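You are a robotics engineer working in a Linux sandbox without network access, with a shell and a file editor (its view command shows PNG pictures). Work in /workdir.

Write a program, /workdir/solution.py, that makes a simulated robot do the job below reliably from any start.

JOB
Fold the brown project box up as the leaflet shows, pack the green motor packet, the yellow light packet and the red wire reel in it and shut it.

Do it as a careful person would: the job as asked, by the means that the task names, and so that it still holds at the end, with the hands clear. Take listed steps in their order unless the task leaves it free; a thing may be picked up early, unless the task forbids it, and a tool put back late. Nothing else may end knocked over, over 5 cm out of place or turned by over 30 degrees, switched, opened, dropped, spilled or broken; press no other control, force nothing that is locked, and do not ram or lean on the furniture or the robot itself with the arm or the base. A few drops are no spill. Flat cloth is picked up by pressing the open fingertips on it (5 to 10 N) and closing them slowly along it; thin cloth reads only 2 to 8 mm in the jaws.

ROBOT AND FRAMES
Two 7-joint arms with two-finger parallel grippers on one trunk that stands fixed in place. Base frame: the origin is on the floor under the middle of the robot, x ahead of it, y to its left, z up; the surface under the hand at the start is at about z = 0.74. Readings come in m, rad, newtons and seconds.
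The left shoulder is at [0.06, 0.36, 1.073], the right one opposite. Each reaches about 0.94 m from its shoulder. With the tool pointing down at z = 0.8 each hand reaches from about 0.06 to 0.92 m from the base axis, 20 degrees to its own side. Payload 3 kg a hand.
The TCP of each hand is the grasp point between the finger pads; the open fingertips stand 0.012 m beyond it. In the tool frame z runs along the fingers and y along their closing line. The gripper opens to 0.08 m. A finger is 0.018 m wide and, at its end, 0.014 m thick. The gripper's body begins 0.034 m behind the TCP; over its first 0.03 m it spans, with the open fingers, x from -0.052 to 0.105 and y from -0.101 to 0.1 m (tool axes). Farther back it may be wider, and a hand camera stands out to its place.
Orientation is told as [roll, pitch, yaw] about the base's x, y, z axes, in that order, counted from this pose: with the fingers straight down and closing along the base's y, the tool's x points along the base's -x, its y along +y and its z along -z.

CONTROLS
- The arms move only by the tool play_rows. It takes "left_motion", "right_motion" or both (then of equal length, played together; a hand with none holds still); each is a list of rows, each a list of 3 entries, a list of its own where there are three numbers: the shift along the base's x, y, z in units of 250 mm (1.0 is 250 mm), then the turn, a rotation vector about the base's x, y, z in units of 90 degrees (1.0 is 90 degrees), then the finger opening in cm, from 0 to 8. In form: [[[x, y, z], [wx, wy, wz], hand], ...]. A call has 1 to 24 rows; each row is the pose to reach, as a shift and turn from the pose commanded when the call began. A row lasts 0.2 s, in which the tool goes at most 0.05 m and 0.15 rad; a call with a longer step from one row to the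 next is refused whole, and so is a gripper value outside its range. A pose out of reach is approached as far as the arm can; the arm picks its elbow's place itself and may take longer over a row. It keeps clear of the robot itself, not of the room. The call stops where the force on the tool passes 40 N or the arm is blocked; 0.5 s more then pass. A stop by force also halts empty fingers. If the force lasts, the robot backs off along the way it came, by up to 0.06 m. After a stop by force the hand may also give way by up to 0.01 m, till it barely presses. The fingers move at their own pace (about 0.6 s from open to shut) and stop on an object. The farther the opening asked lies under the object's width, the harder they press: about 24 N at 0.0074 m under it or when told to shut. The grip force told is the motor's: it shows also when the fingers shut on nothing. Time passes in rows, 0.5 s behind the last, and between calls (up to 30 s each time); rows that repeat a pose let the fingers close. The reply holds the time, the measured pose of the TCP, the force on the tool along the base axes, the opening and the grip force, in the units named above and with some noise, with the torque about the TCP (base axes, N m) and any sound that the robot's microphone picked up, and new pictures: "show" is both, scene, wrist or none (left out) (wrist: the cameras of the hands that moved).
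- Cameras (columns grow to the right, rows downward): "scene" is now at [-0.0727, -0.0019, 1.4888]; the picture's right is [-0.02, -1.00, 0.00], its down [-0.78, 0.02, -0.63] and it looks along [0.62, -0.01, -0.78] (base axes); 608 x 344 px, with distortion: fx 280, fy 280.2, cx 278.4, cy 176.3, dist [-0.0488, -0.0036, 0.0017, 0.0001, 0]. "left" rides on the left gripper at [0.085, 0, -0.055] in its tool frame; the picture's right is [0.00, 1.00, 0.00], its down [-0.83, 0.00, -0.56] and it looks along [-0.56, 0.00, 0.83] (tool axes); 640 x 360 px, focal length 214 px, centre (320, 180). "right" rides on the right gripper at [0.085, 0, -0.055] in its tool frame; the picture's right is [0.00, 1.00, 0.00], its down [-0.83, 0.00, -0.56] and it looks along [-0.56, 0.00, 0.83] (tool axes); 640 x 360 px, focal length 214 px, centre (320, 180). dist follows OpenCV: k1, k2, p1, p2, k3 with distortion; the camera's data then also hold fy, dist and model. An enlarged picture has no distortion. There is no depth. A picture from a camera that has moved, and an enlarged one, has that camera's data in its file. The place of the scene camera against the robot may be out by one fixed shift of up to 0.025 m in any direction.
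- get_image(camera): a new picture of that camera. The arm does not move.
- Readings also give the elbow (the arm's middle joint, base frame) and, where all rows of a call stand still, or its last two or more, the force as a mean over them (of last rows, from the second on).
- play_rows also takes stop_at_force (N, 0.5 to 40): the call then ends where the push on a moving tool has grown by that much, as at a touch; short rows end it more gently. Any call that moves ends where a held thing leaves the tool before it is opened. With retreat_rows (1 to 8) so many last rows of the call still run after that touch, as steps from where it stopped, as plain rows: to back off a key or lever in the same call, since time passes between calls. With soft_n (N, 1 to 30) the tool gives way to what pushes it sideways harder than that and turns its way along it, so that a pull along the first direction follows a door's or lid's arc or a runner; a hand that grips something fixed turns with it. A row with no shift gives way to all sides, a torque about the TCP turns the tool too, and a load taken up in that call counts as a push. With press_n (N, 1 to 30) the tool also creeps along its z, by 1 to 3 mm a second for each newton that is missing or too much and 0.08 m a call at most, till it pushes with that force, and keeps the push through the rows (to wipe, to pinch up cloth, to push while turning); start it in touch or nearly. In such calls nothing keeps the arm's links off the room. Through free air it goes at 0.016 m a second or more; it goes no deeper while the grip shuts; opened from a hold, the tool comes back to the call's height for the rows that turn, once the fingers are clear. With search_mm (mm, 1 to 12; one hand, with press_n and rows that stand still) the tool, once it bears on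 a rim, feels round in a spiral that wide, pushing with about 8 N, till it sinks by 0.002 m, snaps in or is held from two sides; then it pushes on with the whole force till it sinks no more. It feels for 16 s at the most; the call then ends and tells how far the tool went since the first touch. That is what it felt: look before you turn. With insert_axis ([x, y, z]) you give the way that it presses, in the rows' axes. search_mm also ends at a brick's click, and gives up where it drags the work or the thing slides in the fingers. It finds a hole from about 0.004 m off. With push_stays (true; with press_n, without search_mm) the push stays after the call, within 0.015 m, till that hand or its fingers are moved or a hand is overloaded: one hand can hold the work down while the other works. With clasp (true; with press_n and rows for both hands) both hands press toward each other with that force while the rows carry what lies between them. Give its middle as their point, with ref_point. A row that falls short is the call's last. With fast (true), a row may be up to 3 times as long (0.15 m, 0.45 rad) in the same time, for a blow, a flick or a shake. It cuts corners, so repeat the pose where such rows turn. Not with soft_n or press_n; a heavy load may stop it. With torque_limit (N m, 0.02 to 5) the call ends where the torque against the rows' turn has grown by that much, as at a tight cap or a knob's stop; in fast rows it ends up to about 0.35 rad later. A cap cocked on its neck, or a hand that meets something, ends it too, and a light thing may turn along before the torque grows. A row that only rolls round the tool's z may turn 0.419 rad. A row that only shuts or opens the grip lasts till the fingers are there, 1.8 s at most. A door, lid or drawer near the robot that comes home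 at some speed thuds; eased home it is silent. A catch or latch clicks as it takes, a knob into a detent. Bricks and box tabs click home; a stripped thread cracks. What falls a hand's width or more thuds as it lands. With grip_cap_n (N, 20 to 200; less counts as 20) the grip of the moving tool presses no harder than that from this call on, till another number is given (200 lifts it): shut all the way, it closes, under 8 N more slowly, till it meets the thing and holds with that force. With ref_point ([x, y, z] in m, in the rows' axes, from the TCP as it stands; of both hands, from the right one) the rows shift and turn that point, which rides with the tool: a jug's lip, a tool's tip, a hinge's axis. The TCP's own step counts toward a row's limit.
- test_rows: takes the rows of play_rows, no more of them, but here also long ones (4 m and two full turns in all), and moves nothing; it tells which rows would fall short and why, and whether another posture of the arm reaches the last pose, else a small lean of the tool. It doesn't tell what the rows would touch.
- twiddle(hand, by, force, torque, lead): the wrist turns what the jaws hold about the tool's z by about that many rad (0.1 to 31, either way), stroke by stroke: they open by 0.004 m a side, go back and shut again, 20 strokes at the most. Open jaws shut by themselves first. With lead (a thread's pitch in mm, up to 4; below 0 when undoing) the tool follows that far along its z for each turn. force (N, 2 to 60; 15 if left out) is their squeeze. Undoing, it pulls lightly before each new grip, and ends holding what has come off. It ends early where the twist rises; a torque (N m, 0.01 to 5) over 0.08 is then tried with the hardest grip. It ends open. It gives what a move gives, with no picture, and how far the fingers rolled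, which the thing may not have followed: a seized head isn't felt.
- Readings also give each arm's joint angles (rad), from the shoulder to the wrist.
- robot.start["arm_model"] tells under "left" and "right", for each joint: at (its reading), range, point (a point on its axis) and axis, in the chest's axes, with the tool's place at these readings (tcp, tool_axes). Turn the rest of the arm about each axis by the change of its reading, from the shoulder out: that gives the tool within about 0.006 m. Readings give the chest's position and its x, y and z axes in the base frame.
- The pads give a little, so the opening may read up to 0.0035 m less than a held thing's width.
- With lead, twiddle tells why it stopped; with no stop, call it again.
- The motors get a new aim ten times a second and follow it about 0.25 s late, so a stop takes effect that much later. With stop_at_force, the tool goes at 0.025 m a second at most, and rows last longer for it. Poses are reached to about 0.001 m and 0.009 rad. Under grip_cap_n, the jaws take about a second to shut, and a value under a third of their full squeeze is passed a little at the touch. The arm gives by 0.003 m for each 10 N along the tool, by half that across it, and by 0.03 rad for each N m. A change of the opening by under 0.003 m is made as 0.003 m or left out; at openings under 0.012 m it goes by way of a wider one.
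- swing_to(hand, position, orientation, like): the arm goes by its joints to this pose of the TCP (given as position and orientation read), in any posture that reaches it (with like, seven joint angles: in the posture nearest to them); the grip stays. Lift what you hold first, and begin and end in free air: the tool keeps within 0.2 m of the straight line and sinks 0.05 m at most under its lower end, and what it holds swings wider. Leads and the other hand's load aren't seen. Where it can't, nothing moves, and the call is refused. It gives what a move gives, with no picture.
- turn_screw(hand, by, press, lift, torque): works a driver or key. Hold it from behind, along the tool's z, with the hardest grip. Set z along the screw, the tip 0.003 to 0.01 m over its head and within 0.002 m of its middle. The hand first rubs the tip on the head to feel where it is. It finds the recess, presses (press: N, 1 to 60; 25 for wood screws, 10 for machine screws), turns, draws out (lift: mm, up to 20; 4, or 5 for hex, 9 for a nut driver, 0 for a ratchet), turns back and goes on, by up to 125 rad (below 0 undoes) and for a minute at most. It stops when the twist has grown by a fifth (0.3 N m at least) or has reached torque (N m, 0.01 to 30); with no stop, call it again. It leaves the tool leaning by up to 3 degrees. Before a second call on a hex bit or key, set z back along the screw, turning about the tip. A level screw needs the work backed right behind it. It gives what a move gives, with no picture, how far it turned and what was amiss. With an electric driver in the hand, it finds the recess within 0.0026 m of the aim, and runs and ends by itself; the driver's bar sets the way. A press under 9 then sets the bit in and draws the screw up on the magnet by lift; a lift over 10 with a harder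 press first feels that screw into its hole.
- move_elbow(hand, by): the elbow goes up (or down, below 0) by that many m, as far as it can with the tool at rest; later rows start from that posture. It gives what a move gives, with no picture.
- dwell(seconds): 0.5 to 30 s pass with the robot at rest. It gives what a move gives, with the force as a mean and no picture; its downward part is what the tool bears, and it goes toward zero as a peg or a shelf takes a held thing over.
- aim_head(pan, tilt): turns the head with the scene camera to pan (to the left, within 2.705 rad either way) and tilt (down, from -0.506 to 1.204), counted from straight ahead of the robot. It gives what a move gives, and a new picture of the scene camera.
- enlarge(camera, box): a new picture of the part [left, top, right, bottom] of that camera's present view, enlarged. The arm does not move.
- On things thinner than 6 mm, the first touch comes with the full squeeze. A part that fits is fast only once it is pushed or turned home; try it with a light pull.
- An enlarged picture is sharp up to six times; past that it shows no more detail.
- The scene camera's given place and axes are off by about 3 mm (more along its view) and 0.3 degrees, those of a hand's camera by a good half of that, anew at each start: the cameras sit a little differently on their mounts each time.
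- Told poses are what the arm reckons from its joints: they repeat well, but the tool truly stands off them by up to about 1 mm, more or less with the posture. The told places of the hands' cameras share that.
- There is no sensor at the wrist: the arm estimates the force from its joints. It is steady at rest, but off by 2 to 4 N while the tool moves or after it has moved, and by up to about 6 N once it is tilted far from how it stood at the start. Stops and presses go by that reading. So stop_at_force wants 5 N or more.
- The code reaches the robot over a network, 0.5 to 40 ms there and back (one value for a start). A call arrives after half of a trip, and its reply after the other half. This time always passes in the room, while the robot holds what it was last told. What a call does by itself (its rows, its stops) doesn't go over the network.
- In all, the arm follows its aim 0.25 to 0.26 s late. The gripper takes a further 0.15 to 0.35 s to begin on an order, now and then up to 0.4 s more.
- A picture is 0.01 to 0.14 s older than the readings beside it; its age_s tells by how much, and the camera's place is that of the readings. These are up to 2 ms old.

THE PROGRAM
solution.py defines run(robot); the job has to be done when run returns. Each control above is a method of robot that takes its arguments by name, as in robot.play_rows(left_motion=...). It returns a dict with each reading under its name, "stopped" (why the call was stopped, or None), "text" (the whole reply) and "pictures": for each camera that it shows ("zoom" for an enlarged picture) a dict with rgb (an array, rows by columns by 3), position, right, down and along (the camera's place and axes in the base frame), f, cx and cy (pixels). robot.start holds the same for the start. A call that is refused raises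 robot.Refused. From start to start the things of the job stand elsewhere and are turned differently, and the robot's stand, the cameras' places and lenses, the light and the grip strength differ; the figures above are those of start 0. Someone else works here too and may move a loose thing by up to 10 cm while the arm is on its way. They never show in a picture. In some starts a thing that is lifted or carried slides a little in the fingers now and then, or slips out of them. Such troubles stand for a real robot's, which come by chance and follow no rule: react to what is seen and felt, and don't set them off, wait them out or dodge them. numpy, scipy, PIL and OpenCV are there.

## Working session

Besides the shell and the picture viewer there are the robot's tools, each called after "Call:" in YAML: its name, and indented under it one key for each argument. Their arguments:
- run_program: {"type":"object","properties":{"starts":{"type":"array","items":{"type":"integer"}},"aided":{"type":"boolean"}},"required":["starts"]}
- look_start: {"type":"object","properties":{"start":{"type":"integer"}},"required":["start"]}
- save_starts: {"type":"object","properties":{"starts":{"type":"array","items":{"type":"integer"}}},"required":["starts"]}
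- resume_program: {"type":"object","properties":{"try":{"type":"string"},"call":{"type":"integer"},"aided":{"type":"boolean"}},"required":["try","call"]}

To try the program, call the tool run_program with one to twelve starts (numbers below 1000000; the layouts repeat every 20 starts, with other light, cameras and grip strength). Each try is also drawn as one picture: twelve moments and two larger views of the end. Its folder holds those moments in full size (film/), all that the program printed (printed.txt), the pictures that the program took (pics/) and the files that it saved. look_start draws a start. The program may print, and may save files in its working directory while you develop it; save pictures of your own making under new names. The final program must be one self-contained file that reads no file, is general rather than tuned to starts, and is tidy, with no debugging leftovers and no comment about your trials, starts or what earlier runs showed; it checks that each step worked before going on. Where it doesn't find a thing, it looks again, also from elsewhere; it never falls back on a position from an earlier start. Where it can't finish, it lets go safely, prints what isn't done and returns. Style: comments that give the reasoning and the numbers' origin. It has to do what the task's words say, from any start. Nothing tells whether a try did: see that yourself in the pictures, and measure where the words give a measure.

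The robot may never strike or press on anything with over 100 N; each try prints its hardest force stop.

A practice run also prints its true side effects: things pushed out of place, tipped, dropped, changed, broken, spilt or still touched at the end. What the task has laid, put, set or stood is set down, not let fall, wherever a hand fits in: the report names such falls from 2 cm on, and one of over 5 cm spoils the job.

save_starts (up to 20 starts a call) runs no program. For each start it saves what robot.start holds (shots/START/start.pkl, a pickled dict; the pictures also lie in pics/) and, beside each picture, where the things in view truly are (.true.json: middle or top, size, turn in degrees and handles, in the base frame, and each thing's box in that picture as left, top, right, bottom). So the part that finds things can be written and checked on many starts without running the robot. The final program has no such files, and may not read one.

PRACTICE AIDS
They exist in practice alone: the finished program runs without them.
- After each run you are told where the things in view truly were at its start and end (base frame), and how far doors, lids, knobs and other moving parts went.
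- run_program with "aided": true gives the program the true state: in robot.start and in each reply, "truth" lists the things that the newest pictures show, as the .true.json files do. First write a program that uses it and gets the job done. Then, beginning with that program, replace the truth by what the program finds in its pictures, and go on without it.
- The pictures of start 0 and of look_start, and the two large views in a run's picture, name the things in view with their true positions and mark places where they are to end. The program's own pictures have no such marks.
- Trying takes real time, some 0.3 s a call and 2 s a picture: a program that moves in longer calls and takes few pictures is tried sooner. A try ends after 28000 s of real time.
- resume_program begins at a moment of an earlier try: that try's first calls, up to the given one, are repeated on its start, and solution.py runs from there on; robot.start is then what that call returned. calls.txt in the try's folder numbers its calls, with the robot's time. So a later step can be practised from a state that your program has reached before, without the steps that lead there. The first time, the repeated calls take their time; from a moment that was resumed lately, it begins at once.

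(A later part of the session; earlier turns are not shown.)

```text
truly, at the start (base frame, m): brown project box middle [0.451, -0.045, 0.741], turned 61.0 degrees; green motor packet middle [0.404, 0.215, 0.75], turned 106.0 degrees; brown project box inside top [0.449, -0.044, 0.743], turned 61.0 degrees; yellow light packet middle [0.536, 0.212, 0.749], turned -65.0 degrees; red wire reel middle [0.496, -0.288, 0.75], turned -26.0 degrees; box leaflet middle [0.784, -0.189, 0.873], turned -100.0 degrees; brown project box right side middle [0.504, 0.052, 0.741], turned to 0.0 degrees (shut 90.0, open 0.0); brown project box right back ear middle [0.436, 0.09, 0.741], turned to 0.0 degrees (shut 90.0, open 0.0); brown project box right front ear middle [0.575, 0.013, 0.741], turned to -0.0 degrees (shut 90.0, open 0.0); brown project box inner wall middle [0.563, -0.106, 0.741], turned to -0.0 degrees (shut 90.0, open 0.0); brown project box left front ear middle [0.468, -0.18, 0.741], turned to -0.0 degrees (shut 90.0, open 0.0); brown project box wall top middle [0.541, -0.094, 0.741], turned to -0.0 degrees (shut 90.0, open 0.0); brown project box right lid wing middle [0.365, 0.117, 0.741], turned to 0.0 degrees (shut 90.0, open 0.0); deck spacer middle [0.486, 0.47, 0.766], turned 90.0 degrees; brown project box front wall middle [0.52, -0.082, 0.741], turned to -0.0 degrees (shut 90.0, open 0.0); brown project box left side middle [0.398, -0.141, 0.741], turned to 0.0 degrees (shut 90.0, open 0.0)
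truly, at the end (base frame, m): brown project box middle [0.451, -0.129, 0.741], turned 3.0 degrees; yellow light packet middle [0.413, -0.136, 0.752], turned -88.0 degrees; deck spacer middle [0.486, 0.47, 0.766], turned 90.0 degrees; brass thumb nut middle [0.426, 0.47, 0.754], turned 90.0 degrees; deck spacer middle [0.486, 0.52, 0.766], turned 90.0 degrees; rover battery middle [0.366, 0.477, 0.755], turned -90.0 degrees; brass thumb nut middle [0.426, 0.52, 0.754], turned 90.0 degrees; rover parts board middle [0.421, 0.545, 0.752], turned -90.0 degrees; rover battery middle [0.366, 0.545, 0.755], turned -90.0 degrees; brown project box wall top middle [0.453, -0.183, 0.784], turned to 95.0 degrees (shut 90.0, open 0.0); brown project box front wall middle [0.453, -0.186, 0.763], turned to 89.4 degrees (shut 90.0, open 0.0); brown project box inner wall middle [0.453, -0.179, 0.763], turned to 84.1 degrees (shut 90.0, open 0.0); brown project box lid flap middle [0.453, -0.175, 0.767], turned to 86.2 degrees (shut 90.0, open 0.0); rover deck middle [0.606, 0.556, 0.763], turned 0.0 degrees; brown project box right front ear middle [0.514, -0.18, 0.762], turned to 89.6 degrees (shut 90.0, open 0.0); brown project box lid middle [0.45, -0.122, 0.784], turned to 93.2 degrees (shut 90.0, open 0.0)
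truly, parts that move: brown project box right side turns from 90 (shut) to 0 (open) degrees: 0 at the start, 0 to 148.6 on the way, 91.5 at the end; brown project box right back ear turns from 90 (shut) to 0 (open) degrees: 0 at the start, -29.3 to 155.7 on the way, 89.4 at the end; brown project box right front ear turns from 90 (shut) to 0 (open) degrees: -0 at the start, -28.7 to 155.9 on the way, 89.6 at the end; brown project box inner wall turns from 90 (shut) to 0 (open) degrees: -0 at the start, -0.3 to 107.1 on the way, 84.1 at the end; brown project box left front ear turns from 90 (shut) to 0 (open) degrees: -0 at the start, -37.4 to 159 on the way, 89.6 at the end; brown project box wall top turns from 90 (shut) to 0 (open) degrees: -0 at the start, -0.6 to 95.1 on the way, 95 at the end; brown project box right lid wing turns from 90 (shut) to 0 (open) degrees: 0 at the start, -0.4 to 163.4 on the way, 97.1 at the end; brown project box front wall turns from 90 (shut) to 0 (open) degrees: -0 at the start, -0 to 90.7 on the way, 89.4 at the end

start 1031: the program ran to its end; ended at 755 s after 386 calls; force stops 0; side effects: none; picture: runs/093_start1031/film.png
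truly, at the start (base frame, m): brown project box middle [0.507, 0.056, 0.741], turned 112.0 degrees; green motor packet middle [0.378, 0.315, 0.75], turned -119.0 degrees; brown project box inside top [0.506, 0.055, 0.743], turned 112.0 degrees; yellow light packet middle [0.497, 0.263, 0.749], turned 3.0 degrees; red wire reel middle [0.389, -0.191, 0.75], turned 129.0 degrees; brown project box right front ear middle [0.54, 0.188, 0.741], turned to -0.0 degrees (shut 90.0, open 0.0); brown project box left lid wing middle [0.402, -0.094, 0.741], turned to 0.0 degrees (shut 90.0, open 0.0); deck spacer middle [0.486, 0.57, 0.766], turned 90.0 degrees; brown project box lid middle [0.367, -0.001, 0.741], turned to -0.0 degrees (shut 90.0, open 0.0); brown project box left back ear middle [0.477, -0.076, 0.741], turned to 0.0 degrees (shut 90.0, open 0.0); brown project box right side middle [0.466, 0.159, 0.741], turned to 0.0 degrees (shut 90.0, open 0.0); brown project box back wall middle [0.435, 0.027, 0.741], turned to -0.0 degrees (shut 90.0, open 0.0); brass thumb nut middle [0.426, 0.57, 0.754], turned 90.0 degrees; brown project box lid flap middle [0.304, -0.027, 0.741], turned to 0.0 degrees (shut 90.0, open 0.0); brown project box left side middle [0.549, -0.047, 0.741], turned to 0.0 degrees (shut 90.0, open 0.0); rover battery middle [0.366, 0.577, 0.755], turned -90.0 degrees
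truly, at the end (base frame, m): brown project box middle [0.507, -0.121, 0.741], turned 4.0 degrees; yellow light packet middle [0.471, -0.131, 0.752], turned -86.0 degrees; deck spacer middle [0.486, 0.57, 0.766], turned 90.0 degrees; brass thumb nut middle [0.426, 0.57, 0.754], turned 90.0 degrees; rover battery middle [0.366, 0.577, 0.755], turned -90.0 degrees; brown project box wall top middle [0.51, -0.174, 0.784], turned to 94.9 degrees (shut 90.0, open 0.0); deck spacer middle [0.486, 0.62, 0.766], turned 90.0 degrees; brown project box left front ear middle [0.449, -0.178, 0.762], turned to 89.6 degrees (shut 90.0, open 0.0); brass thumb nut middle [0.426, 0.62, 0.754], turned 90.0 degrees; brown project box front wall middle [0.511, -0.177, 0.763], turned to 89.4 degrees (shut 90.0, open 0.0); brown project box inner wall middle [0.51, -0.17, 0.763], turned to 84.1 degrees (shut 90.0, open 0.0); brown project box lid flap middle [0.51, -0.166, 0.767], turned to 86.3 degrees (shut 90.0, open 0.0); rover parts board middle [0.421, 0.645, 0.752], turned -90.0 degrees; rover battery middle [0.366, 0.645, 0.755], turned -90.0 degrees; brown project box left side middle [0.419, -0.126, 0.763], turned to 91.5 degrees (shut 90.0, open 0.0); brown project box left lid wing middle [0.424, -0.121, 0.769], turned to 95.2 degrees (shut 90.0, open 0.0)
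truly, parts that move: brown project box right front ear turns from 90 (shut) to 0 (open) degrees: -0 at the start, -27.9 to 156.6 on the way, 89.5 at the end; brown project box left lid wing turns from 90 (shut) to 0 (open) degrees: 0 at the start, 0 to 164.7 on the way, 95.2 at the end; brown project box lid turns from 90 (shut) to 0 (open) degrees: -0 at the start, -0.1 to 93.2 on the way, 93.1 at the end; brown project box left back ear turns from 90 (shut) to 0 (open) degrees: 0 at the start, -33.2 to 154.7 on the way, 89.4 at the end; brown project box right side turns from 90 (shut) to 0 (open) degrees: 0 at the start, 0 to 148.4 on the way, 89.8 at the end; brown project box back wall turns from 90 (shut) to 0 (open) degrees: -0 at the start, -0.3 to 90.6 on the way, 86.3 at the end; brown project box lid flap turns from 90 (shut) to 0 (open) degrees: 0 at the start, 0 to 125.3 on the way, 86.3 at the end; brown project box left side turns from 90 (shut) to 0 (open) degrees: 0 at the start, -0.5 to 149.6 on the way, 91.5 at the end

start 1035: the program ran to its end; ended at 869 s after 460 calls; force stops 4, the hardest at 40 N; side effects: none; picture: runs/093_start1035/film.png
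truly, at the start (base frame, m): brown project box middle [0.458, 0.009, 0.741], turned -110.0 degrees; green motor packet middle [0.381, 0.21, 0.75], turned -85.0 degrees; brown project box inside top [0.46, 0.008, 0.743], turned -110.0 degrees; yellow light packet middle [0.577, 0.191, 0.749], turned 176.0 degrees; red wire reel middle [0.366, -0.164, 0.75], turned -106.0 degrees; brown project box right lid wing middle [0.568, -0.138, 0.741], turned to 0.0 degrees (shut 90.0, open 0.0); brown project box right back ear middle [0.493, -0.122, 0.741], turned to 0.0 degrees (shut 90.0, open 0.0); brown project box right side middle [0.42, -0.095, 0.741], turned to 0.0 degrees (shut 90.0, open 0.0); brown project box lid middle [0.6, -0.043, 0.741], turned to -0.0 degrees (shut 90.0, open 0.0); brown project box back wall middle [0.531, -0.018, 0.741], turned to -0.0 degrees (shut 90.0, open 0.0); brown project box lid flap middle [0.664, -0.067, 0.741], turned to 0.0 degrees (shut 90.0, open 0.0); brown project box right front ear middle [0.345, -0.067, 0.741], turned to -0.0 degrees (shut 90.0, open 0.0); brown project box left lid wing middle [0.637, 0.05, 0.741], turned to 0.0 degrees (shut 90.0, open 0.0); brown project box left front ear middle [0.421, 0.14, 0.741], turned to -0.0 degrees (shut 90.0, open 0.0); brown project box front wall middle [0.384, 0.036, 0.741], turned to -0.0 degrees (shut 90.0, open 0.0); brown project box left back ear middle [0.569, 0.086, 0.741], turned to 0.0 degrees (shut 90.0, open 0.0)
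truly, at the end (base frame, m): brown project box middle [0.474, -0.109, 0.741], turned -1.0 degrees; green motor packet middle [0.51, -0.121, 0.753], turned -91.0 degrees; brown project box inside top [0.474, -0.107, 0.743], turned -1.0 degrees; red wire reel middle [0.474, -0.075, 0.753], turned -152.0 degrees; deck spacer middle [0.486, 0.52, 0.766], turned 90.0 degrees; brass thumb nut middle [0.426, 0.52, 0.754], turned 90.0 degrees; rover battery middle [0.366, 0.527, 0.755], turned -90.0 degrees; deck spacer middle [0.486, 0.57, 0.766], turned 90.0 degrees; brass thumb nut middle [0.426, 0.57, 0.754], turned 90.0 degrees; brown project box wall top middle [0.473, -0.163, 0.784], turned to 93.5 degrees (shut 90.0, open 0.0); rover parts board middle [0.421, 0.595, 0.752], turned -90.0 degrees; rover battery middle [0.366, 0.595, 0.755], turned -90.0 degrees; brown project box front wall middle [0.473, -0.166, 0.763], turned to 89.3 degrees (shut 90.0, open 0.0); brown project box inner wall middle [0.473, -0.159, 0.763], turned to 85.6 degrees (shut 90.0, open 0.0); brown project box lid flap middle [0.473, -0.154, 0.767], turned to 86.3 degrees (shut 90.0, open 0.0); rover deck middle [0.606, 0.606, 0.763], turned 0.0 degrees
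truly, parts that move: brown project box right lid wing turns from 90 (shut) to 0 (open) degrees: 0 at the start, 0 to 165 on the way, 97.9 at the end; brown project box right back ear turns from 90 (shut) to 0 (open) degrees: 0 at the start, -33.6 to 155.7 on the way, 89.4 at the end; brown project box right side turns from 90 (shut) to 0 (open) degrees: 0 at the start, 0 to 149.7 on the way, 91.4 at the end; brown project box lid turns from 90 (shut) to 0 (open) degrees: -0 at the start, -0.1 to 93.1 on the way, 93.1 at the end; brown project box back wall turns from 90 (shut) to 0 (open) degrees: -0 at the start, -0.3 to 90.6 on the way, 87.1 at the end; brown project box lid flap turns from 90 (shut) to 0 (open) degrees: 0 at the start, -0.1 to 100.3 on the way, 86.3 at the end; brown project box right front ear turns from 90 (shut) to 0 (open) degrees: -0 at the start, -33.1 to 155.8 on the way, 89.6 at the end; brown project box left lid wing turns from 90 (shut) to 0 (open) degrees: 0 at the start, 0 to 163.6 on the way, 95.1 at the end
While trying to fold the near front ear: stopped in row 11 (left hand): the force on the tool passed its limit at 40 N (the readings are from after the stop); the commanded pose is now the measured one.
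While trying to raise the front wall: stopped in row 8 (right hand): the force on the tool passed its limit at 40 N (the readings are from after the stop); the commanded pose is now the measured one.
While trying to raise the front wall: stopped in row 8 (right hand): the force on the tool passed its limit at 40 N (the readings are from after the stop); the commanded pose is now the measured one.
While trying to raise the back wall: stopped in row 8 (left hand): the force on the tool passed its limit at 40 N (the readings are from after the stop); the commanded pose is now the measured one.

start 1039: the program ran to its end; ended at 801 s after 425 calls; force stops 0; side effects: none; picture: runs/093_start1039/film.png
truly, at the start (base frame, m): brown project box middle [0.478, 0.084, 0.741], turned 110.0 degrees; green motor packet middle [0.38, 0.276, 0.75], turned 41.0 degrees; brown project box inside top [0.476, 0.083, 0.743], turned 110.0 degrees; yellow light packet middle [0.567, 0.345, 0.749], turned -97.0 degrees; red wire reel middle [0.452, -0.148, 0.75], turned 160.0 degrees; box leaflet middle [0.781, 0.015, 0.873], turned -104.0 degrees; brown project box right front ear middle [0.516, 0.215, 0.741], turned to -0.0 degrees (shut 90.0, open 0.0); brown project box left front ear middle [0.59, 0.007, 0.741], turned to -0.0 degrees (shut 90.0, open 0.0); brown project box right side middle [0.44, 0.188, 0.741], turned to 0.0 degrees (shut 90.0, open 0.0); brown project box right back ear middle [0.367, 0.162, 0.741], turned to 0.0 degrees (shut 90.0, open 0.0); brown project box left side middle [0.515, -0.02, 0.741], turned to 0.0 degrees (shut 90.0, open 0.0); brown project box right lid wing middle [0.299, 0.127, 0.741], turned to 0.0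 degrees (shut 90.0, open 0.0); brown project box left back ear middle [0.442, -0.046, 0.741], turned to 0.0 degrees (shut 90.0, open 0.0); brown project box inner wall middle [0.598, 0.127, 0.741], turned to -0.0 degrees (shut 90.0, open 0.0); brown project box wall top middle [0.575, 0.119, 0.741], turned to -0.0 degrees (shut 90.0, open 0.0); brown project box front wall middle [0.551, 0.11, 0.741], turned to -0.0 degrees (shut 90.0, open 0.0)
truly, at the end (base frame, m): brown project box middle [0.411, -0.123, 0.742], turned 5.0 degrees; green motor packet middle [0.448, -0.131, 0.753], turned -85.0 degrees; yellow light packet middle [0.375, -0.139, 0.752], turned -86.0 degrees; red wire reel middle [0.409, -0.09, 0.753], turned 121.0 degrees; brown project box wall top middle [0.416, -0.176, 0.784], turned to 95.0 degrees (shut 90.0, open 0.0); deck spacer middle [0.486, 0.62, 0.766], turned 90.0 degrees; brown project box front wall middle [0.416, -0.179, 0.763], turned to 89.4 degrees (shut 90.0, open 0.0); brass thumb nut middle [0.426, 0.62, 0.754], turned 90.0 degrees; brown project box inner wall middle [0.416, -0.172, 0.763], turned to 84.0 degrees (shut 90.0, open 0.0); brown project box lid flap middle [0.415, -0.168, 0.767], turned to 86.2 degrees (shut 90.0, open 0.0); brown project box right front ear middle [0.477, -0.171, 0.762], turned to 89.6 degrees (shut 90.0, open 0.0); rover battery middle [0.366, 0.627, 0.755], turned -90.0 degrees; deck spacer middle [0.486, 0.67, 0.766], turned 90.0 degrees; brown project box lid middle [0.411, -0.116, 0.784], turned to 93.2 degrees (shut 90.0, open 0.0); brass thumb nut middle [0.426, 0.67, 0.754], turned 90.0 degrees; brown project box right lid wing middle [0.494, -0.111, 0.769], turned to 95.8 degrees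 (shut 90.0, open 0.0)
truly, parts that move: brown project box right front ear turns from 90 (shut) to 0 (open) degrees: -0 at the start, -35.2 to 153.9 on the way, 89.6 at the end; brown project box left front ear turns from 90 (shut) to 0 (open) degrees: -0 at the start, -33.2 to 154.5 on the way, 89.6 at the end; brown project box right side turns from 90 (shut) to 0 (open) degrees: 0 at the start, 0 to 150.2 on the way, 91.5 at the end; brown project box right back ear turns from 90 (shut) to 0 (open) degrees: 0 at the start, -35.7 to 155 on the way, 89.4 at the end; brown project box left side turns from 90 (shut) to 0 (open) degrees: 0 at the start, 0 to 149.7 on the way, 90.6 at the end; brown project box right lid wing turns from 90 (shut) to 0 (open) degrees: 0 at the start, -0.3 to 161.7 on the way, 95.8 at the end; brown project box left back ear turns from 90 (shut) to 0 (open) degrees: 0 at the start, -33.8 to 155.4 on the way, 89.4 at the end; brown project box inner wall turns from 90 (shut) to 0 (open) degrees: -0 at the start, -0.2 to 102.9 on the way, 84 at the end
```

```bash
cd /workdir; for d in runs/093_*; do echo -n "${d#runs/093_start} "; grep FINAL $d/log.txt | sed 's/.*FINAL box [^ ]* [^ ]* e\[[^]]*\] [^ ]* //' | cut -c1-150; done; grep -h -c . /dev/null; for d in runs/093_*; do grep -H 'STOP\|PRINT' $d/log.txt | grep -v 'left the tool' | sed 's/runs.093_start//; s/.log.txt//; s/stopped in //; s/the force on the tool //; s/(the readings are from after th[^l]*l /l /; s/(the readings.*//' | cut -c1-170; done
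```

```text
1020 WT86 BW87 Fp86 nBE89 nW96 fBE89 fW96 [('37,-11,13', 0), ('-36,-12,12', 0), ('0,33,13', 0)]
1021 WT95 IW84 BW86 Fp86 nBE89 nW92 fBE89 fW95 [('38,-10,13', 0), ('-39,-6,12', 0), ('-1,28,13', 0)]
1022 WT95 IW84 BW86 Fp86 nBE89 nW97 fBE89 fW98 [('38,-11,13', 0), ('-38,-8,12', 0), ('-1,28,13', 0)]
1023 WT95 IW84 BW87 Fp86 nBE89 nW94 fBE89 fW97 [('38,-14,13', 0), ('-36,-14,12', 0), ('2,34,13', 0)]
1024 WT86 IW94 BW87 Fp86 nBE89 nW95 fBE89 fW97 [('38,-13,13', 0), ('-36,-12,12', 0), ('1,34,13', 0)]
1025 IW86 BW87 Fp86 nBE89 nW95 fBE89 fW96 [('37,-14,13', 0), ('-37,-12,12', 0), ('-2,33,13', 0)]
1026 BW87 Fp86 nBE89 nW97 fBE89 fW96 [('38,-12,13', 0), ('-36,-13,12', 0), ('1,33,13', 0)]
1027 WT95 IW84 BW86 Fp86 nBE89 nW91 fBE89 fW93 [('37,-8,13', 0), ('-38,-8,12', 0), ('-2,28,13', 0)]
1030 WT95 IW84 BW86 Fp86 nBE89 nW96 fBE89 fW97 [('38,-7,13', 0), ('-38,-5,12', 0), ('0,30,13', 0)]
1031 WT95 IW84 BW86 Fp86 nBE89 nW95 fBE89 fW97 [('38,-11,13', 0), ('-37,-7,12', 0), ('1,28,13', 0)]
1035 WT94 IW86 BW87 Fp86 nBE89 nW95 fBE89 fW98 [('36,-11,13', 0), ('-38,-13,12', 0), ('-1,34,13', 0)]
1039 WT95 IW84 BW87 Fp86 nBE89 nW96 fBE89 fW96 [('36,-11,13', 0), ('-37,-13,12', 0), ('1,33,13', 0)]
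0
1020:#48 t56 STOP row 7 (left hand): changed by as much as was asked; the commanded pose now li l -268,-36,4 o35 F-2,0,0 r 360,-198,230 o80 F1,0,2
1020:#190 t367 STOP row 10 (left hand): changed by as much as was asked; the commanded pose now l l 39,-118,4 o38 F1,-1,3 r -76,-352,230 o80 F2,-1,4
1020:#207 t390 STOP row 10 (left hand): changed by as much as was asked; the commanded pose now l l -54,-120,4 o35 F1,1,2 r -76,-351,230 o80 F0,-1,2
1020:#295 t612 STOP row 10 (right hand): changed by as much as was asked; the commanded pose now  l -62,449,230 o80 F1,0,1 r 36,-13,6 o38 F0,-1,4
1020:#317 t635 STOP row 10 (right hand): changed by as much as was asked; the commanded pose now  l -62,448,230 o80 F3,4,2 r -37,-12,7 o35 F1,-1,4
1020:#333 t650 PRINT While trying to pack the red wire reel: the fingers missed the red wire reel.
1021:#51 t56 STOP row 7 (right hand): changed by as much as was asked; the commanded pose now l l 367,154,230 o80 F0,2,1 r -295,211,4 o40 F0,1,1
1021:#61 t68 STOP row 6 (left hand): passed its limit at 40 N l 149,26,3 o0 F0,2,2 r -150,22,3 o0 F1,1,2
1021:#61 t68 PRINT While trying to turn the blank: row 6 (left hand): passed its limit at 40 N 
1023:#48 t52 STOP row 7 (left hand): changed by as much as was asked; the commanded pose now li l -259,-151,4 o34 F0,1,3 r 367,-54,230 o80 F1,-1,2
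1024:#36 t38 STOP row 7 (left hand): changed by as much as was asked; the commanded pose now li l -195,-208,4 o34 F0,-1,2 r 501,70,230 o80 F0,1,0
1024:#195 t369 STOP row 10 (left hand): changed by as much as was asked; the commanded pose now l l -55,-119,4 o34 F0,1,2 r -109,-431,230 o80 F0,0,0
1025:#35 t36 STOP row 7 (left hand): changed by as much as was asked; the commanded pose now li l 254,147,4 o37 F0,-2,3 r -337,-210,230 o80 F1,0,0
1025:#51 t56 STOP row 7 (right hand): changed by as much as was asked; the commanded pose now l l 319,249,230 o80 F0,-2,1 r -291,-156,5 o40 F2,0,1
1025:#213 t387 STOP row 10 (left hand): changed by as much as was asked; the commanded pose now l l 37,-120,5 o37 F4,0,2 r -23,-299,230 o80 F2,1,0
1025:#344 t658 STOP row 10 (right hand): changed by as much as was asked; the commanded pose now  l 5,502,230 o80 F1,0,2 r -37,-12,6 o34 F1,0,1
1026:#35 t37 STOP row 7 (left hand): changed by as much as was asked; the commanded pose now li l -273,62,4 o38 F1,-2,0 r 352,-39,230 o80 F0,1,2
1026:#48 t56 STOP row 7 (left hand): changed by as much as was asked; the commanded pose now li l -219,226,4 o35 F0,-1,0 r 352,-39,230 o80 F0,-1,1
1026:#61 t75 STOP row 7 (right hand): changed by as much as was asked; the commanded pose now l l -427,141,230 o80 F0,-2,-1 r 282,102,5 o41 F1,1,0
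1026:#123 t221 STOP row 4 (left hand): passed its limit at 40 N l 2,103,7 o80 F-2,-1,1 r -22,-246,100 o80 F1,2,0
1026:#123 t221 PRINT While trying to raise the front wall: row 4 (left hand): passed its limit at 40 N 
1027:#50 t56 STOP row 7 (right hand): changed by as much as was asked; the commanded pose now l l -382,-64,230 o80 F0,-1,0 r 274,68,5 o40 F2,-2,1
1027:#60 t68 STOP row 6 (right hand): passed its limit at 40 N l -145,23,3 o0 F0,-2,-1 r 151,23,2 o10 F1,-2,0
1027:#60 t68 PRINT While trying to turn the blank: row 6 (right hand): passed its limit at 40 N 
1027:#73 t85 STOP row 7 (right hand): passed its limit at 40 N l -145,25,2 o0 F-1,0,-1 r 148,23,2 o0 F1,0,-1
1027:#73 t85 PRINT While trying to turn the blank: row 7 (right hand): passed its limit at 40 N 
1027:#126 t202 STOP row 11 (left hand): passed its limit at 40 N l -1,98,7 o80 F-2,3,1 r -27,-65,9 o20 F-2,0,0
1027:#126 t202 PRINT While trying to fold the near front ear: row 11 (left hand): passed its limit at 40 N 
1027:#359 t682 STOP row 10 (right hand): changed by as much as was asked; the commanded pose now  l -78,441,230 o80 F1,0,-1 r -37,-12,6 o35 F-1,0,1
1030:#35 t37 STOP row 7 (left hand): changed by as much as was asked; the commanded pose now li l 243,175,4 o37 F0,-1,1 r -312,-171,230 o80 F0,0,1
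1031:#49 t59 STOP row 7 (right hand): changed by as much as was asked; the commanded pose now l l 340,-76,230 o80 F1,0,0 r -315,212,5 o40 F2,0,0
1031:#316 t639 STOP row 10 (right hand): changed by as much as was asked; the commanded pose now  l -56,496,230 o80 F1,0,-2 r -36,-11,7 o35 F0,0,-2
1035:#61 t73 STOP row 7 (right hand): changed by as much as was asked; the commanded pose now l l -364,-141,230 o80 F0,0,0 r 341,96,4 o40 F2,1,0
1035:#105 t181 STOP row 11 (left hand): passed its limit at 40 N l 0,98,6 o80 F-1,2,2 r -28,-62,8 o20 F0,-1,-1
1035:#105 t181 PRINT While trying to fold the near front ear: row 11 (left hand): passed its limit at 40 N 
1035:#141 t256 STOP row 8 (right hand): passed its limit at 40 N l 0,20,6 o80 F0,2,0 r 0,-162,1 o0 F0,-2,0
1035:#141 t256 PRINT While trying to raise the front wall: row 8 (right hand): passed its limit at 40 N 
1035:#156 t281 STOP row 8 (right hand): passed its limit at 40 N l 0,21,6 o80 F1,2,3 r 1,-162,0 o0 F-2,-1,1
1035:#156 t281 PRINT While trying to raise the front wall: row 8 (right hand): passed its limit at 40 N 
1035:#266 t484 STOP row 8 (left hand): passed its limit at 40 N l 1,254,0 o0 F-1,2,2 r 0,-46,51 o80 F0,0,1
1035:#266 t484 PRINT While trying to raise the back wall: row 8 (left hand): passed its limit at 40 N 
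1039:#35 t40 STOP row 7 (left hand): changed by as much as was asked; the commanded pose now li l 260,-46,4 o37 F1,-1,0 r -446,192,230 o80 F-1,0,2
1039:#233 t427 STOP row 10 (left hand): changed by as much as was asked; the commanded pose now l l -58,-119,4 o34 F-1,1,1 r 23,-292,230 o80 F2,0,3
1039:#371 t701 STOP row 10 (right hand): changed by as much as was asked; the commanded pose now  l 65,507,230 o80 F-1,2,-1 r 0,33,10 o40 F1,-2,0
```

```bash
cd /workdir; for s in 1027 1035; do W=175 dev/lg 093 $s "== fold the near side" "== fold the far front" | sed 's/ l\[.*//' | tail -n +9 | head -16; echo; done; W=175 dev/lg 093 1026 "== fold the far front" "== lock" | sed 's/ l\[.*//' | head -16; for d in runs/093_* runs/087_*; do echo -n "${d#runs/} "; grep 'look.*nS=' $d/log.txt | head -1 | grep -o 'nS=[^ ]*' | tr '\n' ' '; grep 'look.*fS=' $d/log.txt | head -1 | grep -o 'fS=[^ ]*'; done | paste - - - -
```

```text
#122 t194     l 1,104,6 o80 F5,3,18 r -137,36,62 o0 F-1,0,0 nS88 nFE-12 nBE-13 fS88 fFE-12 fBE-12
#123 t197     l 1,104,6 o80 F4,3,18 r -24,-246,100 o80 F-2,0,0 nS88 nFE-12 nBE-13 fS88 fFE-12 fBE-12
#124 t197 look box 521,-54 y0.8 e[-0.   0.1] -0.2 sh0.71 mis498 nS=89/88 | nS88 nFE-12 nBE-13 fS88 fFE-12 fBE-12
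#124 t197 == fold the near front ear
#125 t200     l 1,104,6 o80 F3,4,20 r -98,-93,7 o50 F-1,0,0 nS88 nFE-12 nBE-13 fS88 fFE-12 fBE-12
#126 t202 STOP row 11 (left hand): passed its limit at 40 N (the readings are from after the l -1,98,7 o80 F-2,3,1 r -27,-65,9 o20 F-2,0,0
#126 t202     l -1,98,7 o80 F-2,3,1 r -27,-65,9 o20 F-2,0,0 nS94 nFE94 nBE-13 fS88 fFE-12 fBE-12
#126 t202 ! fold the near front ear: row 11 (left hand): passed its limit at 40 N the measured one.
#127 t205     l -1,98,7 o80 F-2,2,1 r -27,-66,109 o32 F-2,-1,-2 nS94 nFE94 nBE-13 fS88 fFE-12 fBE-12
#128 t208     l -1,98,109 o80 F0,1,0 r -27,-66,109 o32 F-1,-2,-2 nS94 nFE94 nBE-13 fS88 fFE-12 fBE-12
#129 t211     l -83,439,230 o80 F-2,2,0 r -56,-361,230 o80 F0,0,0 nS94 nFE94 nBE-13 fS88 fFE-12 fBE-12
#135 t211 look box 518,-42 y-2.0 e[ 0.3 -0.3] -0.0 sh0.91 mis31 nS=95/94 nFE=94/94 | nS94 nFE94 nBE-13 fS88 fFE-12 fBE-12
#136 t217     l 1,103,20 o80 F-1,1,2 r -56,-361,230 o80 F-1,-1,0 nS94 nFE94 nBE-13 fS88 fFE-12 fBE-12
#137 t217 look box 519,-43 y-2.1 e[ 0.5 -0.7] -0.1 sh0.70 mis439  | 
#138 t220     l 1,103,6 o80 F-5,4,24 r -56,-361,230 o80 F-1,-1,0 nS94 nFE94 nBE-13 fS88 fFE-12 fBE-12
#139 t220 look box 518,-43 y-2.1 e[ 0.1 -0.6] -0.1 sh0.72 mis497  | 

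#101 t172     l 0,102,6 o80 F5,4,18 r -137,34,63 o0 F-1,0,-2 nS88 nFE-13 nBE-13 fS89 fFE-14 fBE-14
#102 t175     l 0,102,6 o80 F4,4,19 r -20,-248,101 o80 F0,0,0 nS88 nFE-13 nBE-13 fS89 fFE-14 fBE-14
#103 t175 look box 476,-116 y0.1 e[-0.3 -1.4] 0.1 sh0.69 mis582 nS=88/88 | nS88 nFE-13 nBE-13 fS89 fFE-14 fBE-14
#103 t175 == fold the near front ear
#104 t178     l -1,102,6 o80 F4,2,18 r -98,-95,7 o50 F0,-1,0 nS88 nFE-13 nBE-13 fS89 fFE-14 fBE-14
#105 t181 STOP row 11 (left hand): passed its limit at 40 N (the readings are from after the l 0,98,6 o80 F-1,2,2 r -28,-62,8 o20 F0,-1,-1
#105 t181     l 0,98,6 o80 F-1,2,2 r -28,-62,8 o20 F0,-1,-1 nS94 nFE94 nBE-13 fS89 fFE-14 fBE-14
#105 t181 ! fold the near front ear: row 11 (left hand): passed its limit at 40 N the measured one.
#106 t184     l -1,98,6 o80 F0,1,0 r -28,-63,110 o32 F1,-2,-1 nS94 nFE94 nBE-13 fS89 fFE-14 fBE-14
#107 t186     l -1,98,109 o80 F0,1,1 r -28,-63,110 o32 F1,-1,-1 nS94 nFE94 nBE-13 fS89 fFE-14 fBE-14
#108 t190     l -49,503,229 o80 F0,0,1 r -7,-297,230 o80 F-1,-2,-1 nS94 nFE94 nBE-13 fS89 fFE-14 fBE-14
#114 t190 look box 473,-106 y-3.2 e[-0.1 -0.7] -0.2 sh0.91 mis39 nS=95/94 nFE=94/94 | nS94 nFE94 nBE-13 fS89 fFE-14 fBE-14
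#115 t196     l 1,103,20 o80 F0,1,1 r -7,-297,230 o80 F0,-1,1 nS94 nFE94 nBE-13 fS89 fFE-14 fBE-14
#116 t196 look box 473,-106 y-3.2 e[-0.1 -1.2] -0.2 sh0.73 mis519  | 
#117 t198     l 1,103,6 o80 F-3,6,24 r -8,-297,230 o80 F0,-2,1 nS94 nFE94 nBE-13 fS89 fFE-14 fBE-14
#118 t198 look box 473,-106 y-3.2 e[-0.1 -1.2] -0.2 sh0.73 mis627  | 

#115 t200 == fold the far front ear
#116 t203     l 2,103,6 o80 F1,-2,19 r 98,-94,7 o50 F0,0,1 nS89 nFE91 nBE-13 fS88 fFE-12 fBE-12
#117 t206     l 2,103,6 o80 F1,-2,18 r 33,-58,7 o20 F1,1,1 nS89 nFE91 nBE-13 fS79 fFE105 fBE-12
#118 t209     l 1,102,6 o80 F1,-2,18 r 81,-26,24 o20 F0,0,0 nS89 nFE91 nBE-13 fS89 fFE156 fBE-12
#119 t215     l 1,102,6 o80 F1,-2,18 r 81,-26,24 o20 F0,0,0 nS89 nFE91 nBE-13 fS89 fFE156 fBE-12
#120 t217     l 1,102,6 o80 F0,-2,18 r 72,-71,60 o46 F1,0,2 nS89 nFE91 nBE-13 fS88 fFE91 fBE-12
#121 t219     l 1,102,6 o80 F0,-2,18 r -24,-246,100 o80 F0,2,0 nS89 nFE91 nBE-13 fS88 fFE91 fBE-12
#122 t219 look box 493,-85 y0.7 e[ 0.7 -1.3] -0.3 sh0.71 mis533 fFE=103/91 | nS89 nFE91 nBE-13 fS88 fFE91 fBE-12
#122 t219 == raise the front wall
#123 t221 STOP row 4 (left hand): passed its limit at 40 N (the readings are from after the  l 2,103,7 o80 F-2,-1,1 r -22,-246,100 o80 F1,2,0
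#123 t221     l 2,103,7 o80 F-2,-1,1 r -22,-246,100 o80 F1,2,0 nS89 nFE91 nBE-13 fS88 fFE91 fBE-12
#123 t221 ! raise the front wall: row 4 (left hand): passed its limit at 40 N the measured one.
#124 t224     l 2,103,109 o80 F-1,0,-2 r -22,-246,100 o80 F1,1,0 nS89 nFE91 nBE-13 fS88 fFE91 fBE-12
#125 t226     l 1,103,109 o80 F-2,-1,-2 r -23,-246,110 o80 F-1,1,1 nS89 nFE91 nBE-13 fS88 fFE91 fBE-12
#126 t231     l -33,485,230 o80 F-2,0,1 r -47,-316,230 o80 F0,0,0 nS89 nFE91 nBE-13 fS88 fFE91 fBE-12
#132 t231 look box 492,-84 y0.6 e[ 0.6 -0.2] -0.4 sh0.90 mis20 FW=0/0 WT=1/-0 | nS89 nFE91 nBE-13 fS88 fFE91 fBE-12
093_start1020 nS=89/88 fS=88/88	093_start1021 nS=88/88 fS=88/88	093_start1022 nS=88/88 fS=89/89	093_start1023 nS=90/89 fS=88/88
093_start1024 nS=88/88 fS=89/88	093_start1025 nS=89/89 fS=89/89	093_start1026 nS=89/88 fS=88/88	093_start1027 nS=89/88 fS=88/88
093_start1030 nS=90/89 fS=89/88	093_start1031 nS=89/89 fS=88/88	093_start1035 nS=88/88 fS=88/89	093_start1039 nS=89/89 fS=89/89
087_start1002 nS=89/89 fS=89/88	087_start1003 nS=89/88 fS=88/88	087_start1029 nS=89/89 fS=88/88	087_start11 nS=96/88 fS=88/87
087_start12 nS=90/89 fS=88/88	087_start16 nS=88/88 fS=89/89	087_start17 nS=88/88 fS=88/88	087_start18 nS=88/88 fS=88/88
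```

```bash
cd /workdir; ls; wc -l src/*
```

```text
dev
pics
runs
shots
solution.py
src
start0
   96 src/a_base.py
   50 src/b_view.py
  141 src/c_model.py
  232 src/d_find.py
  156 src/e_arms.py
  187 src/f_bench.py
  376 src/g_fold.py
  275 src/h_job.py
 1513 total
```

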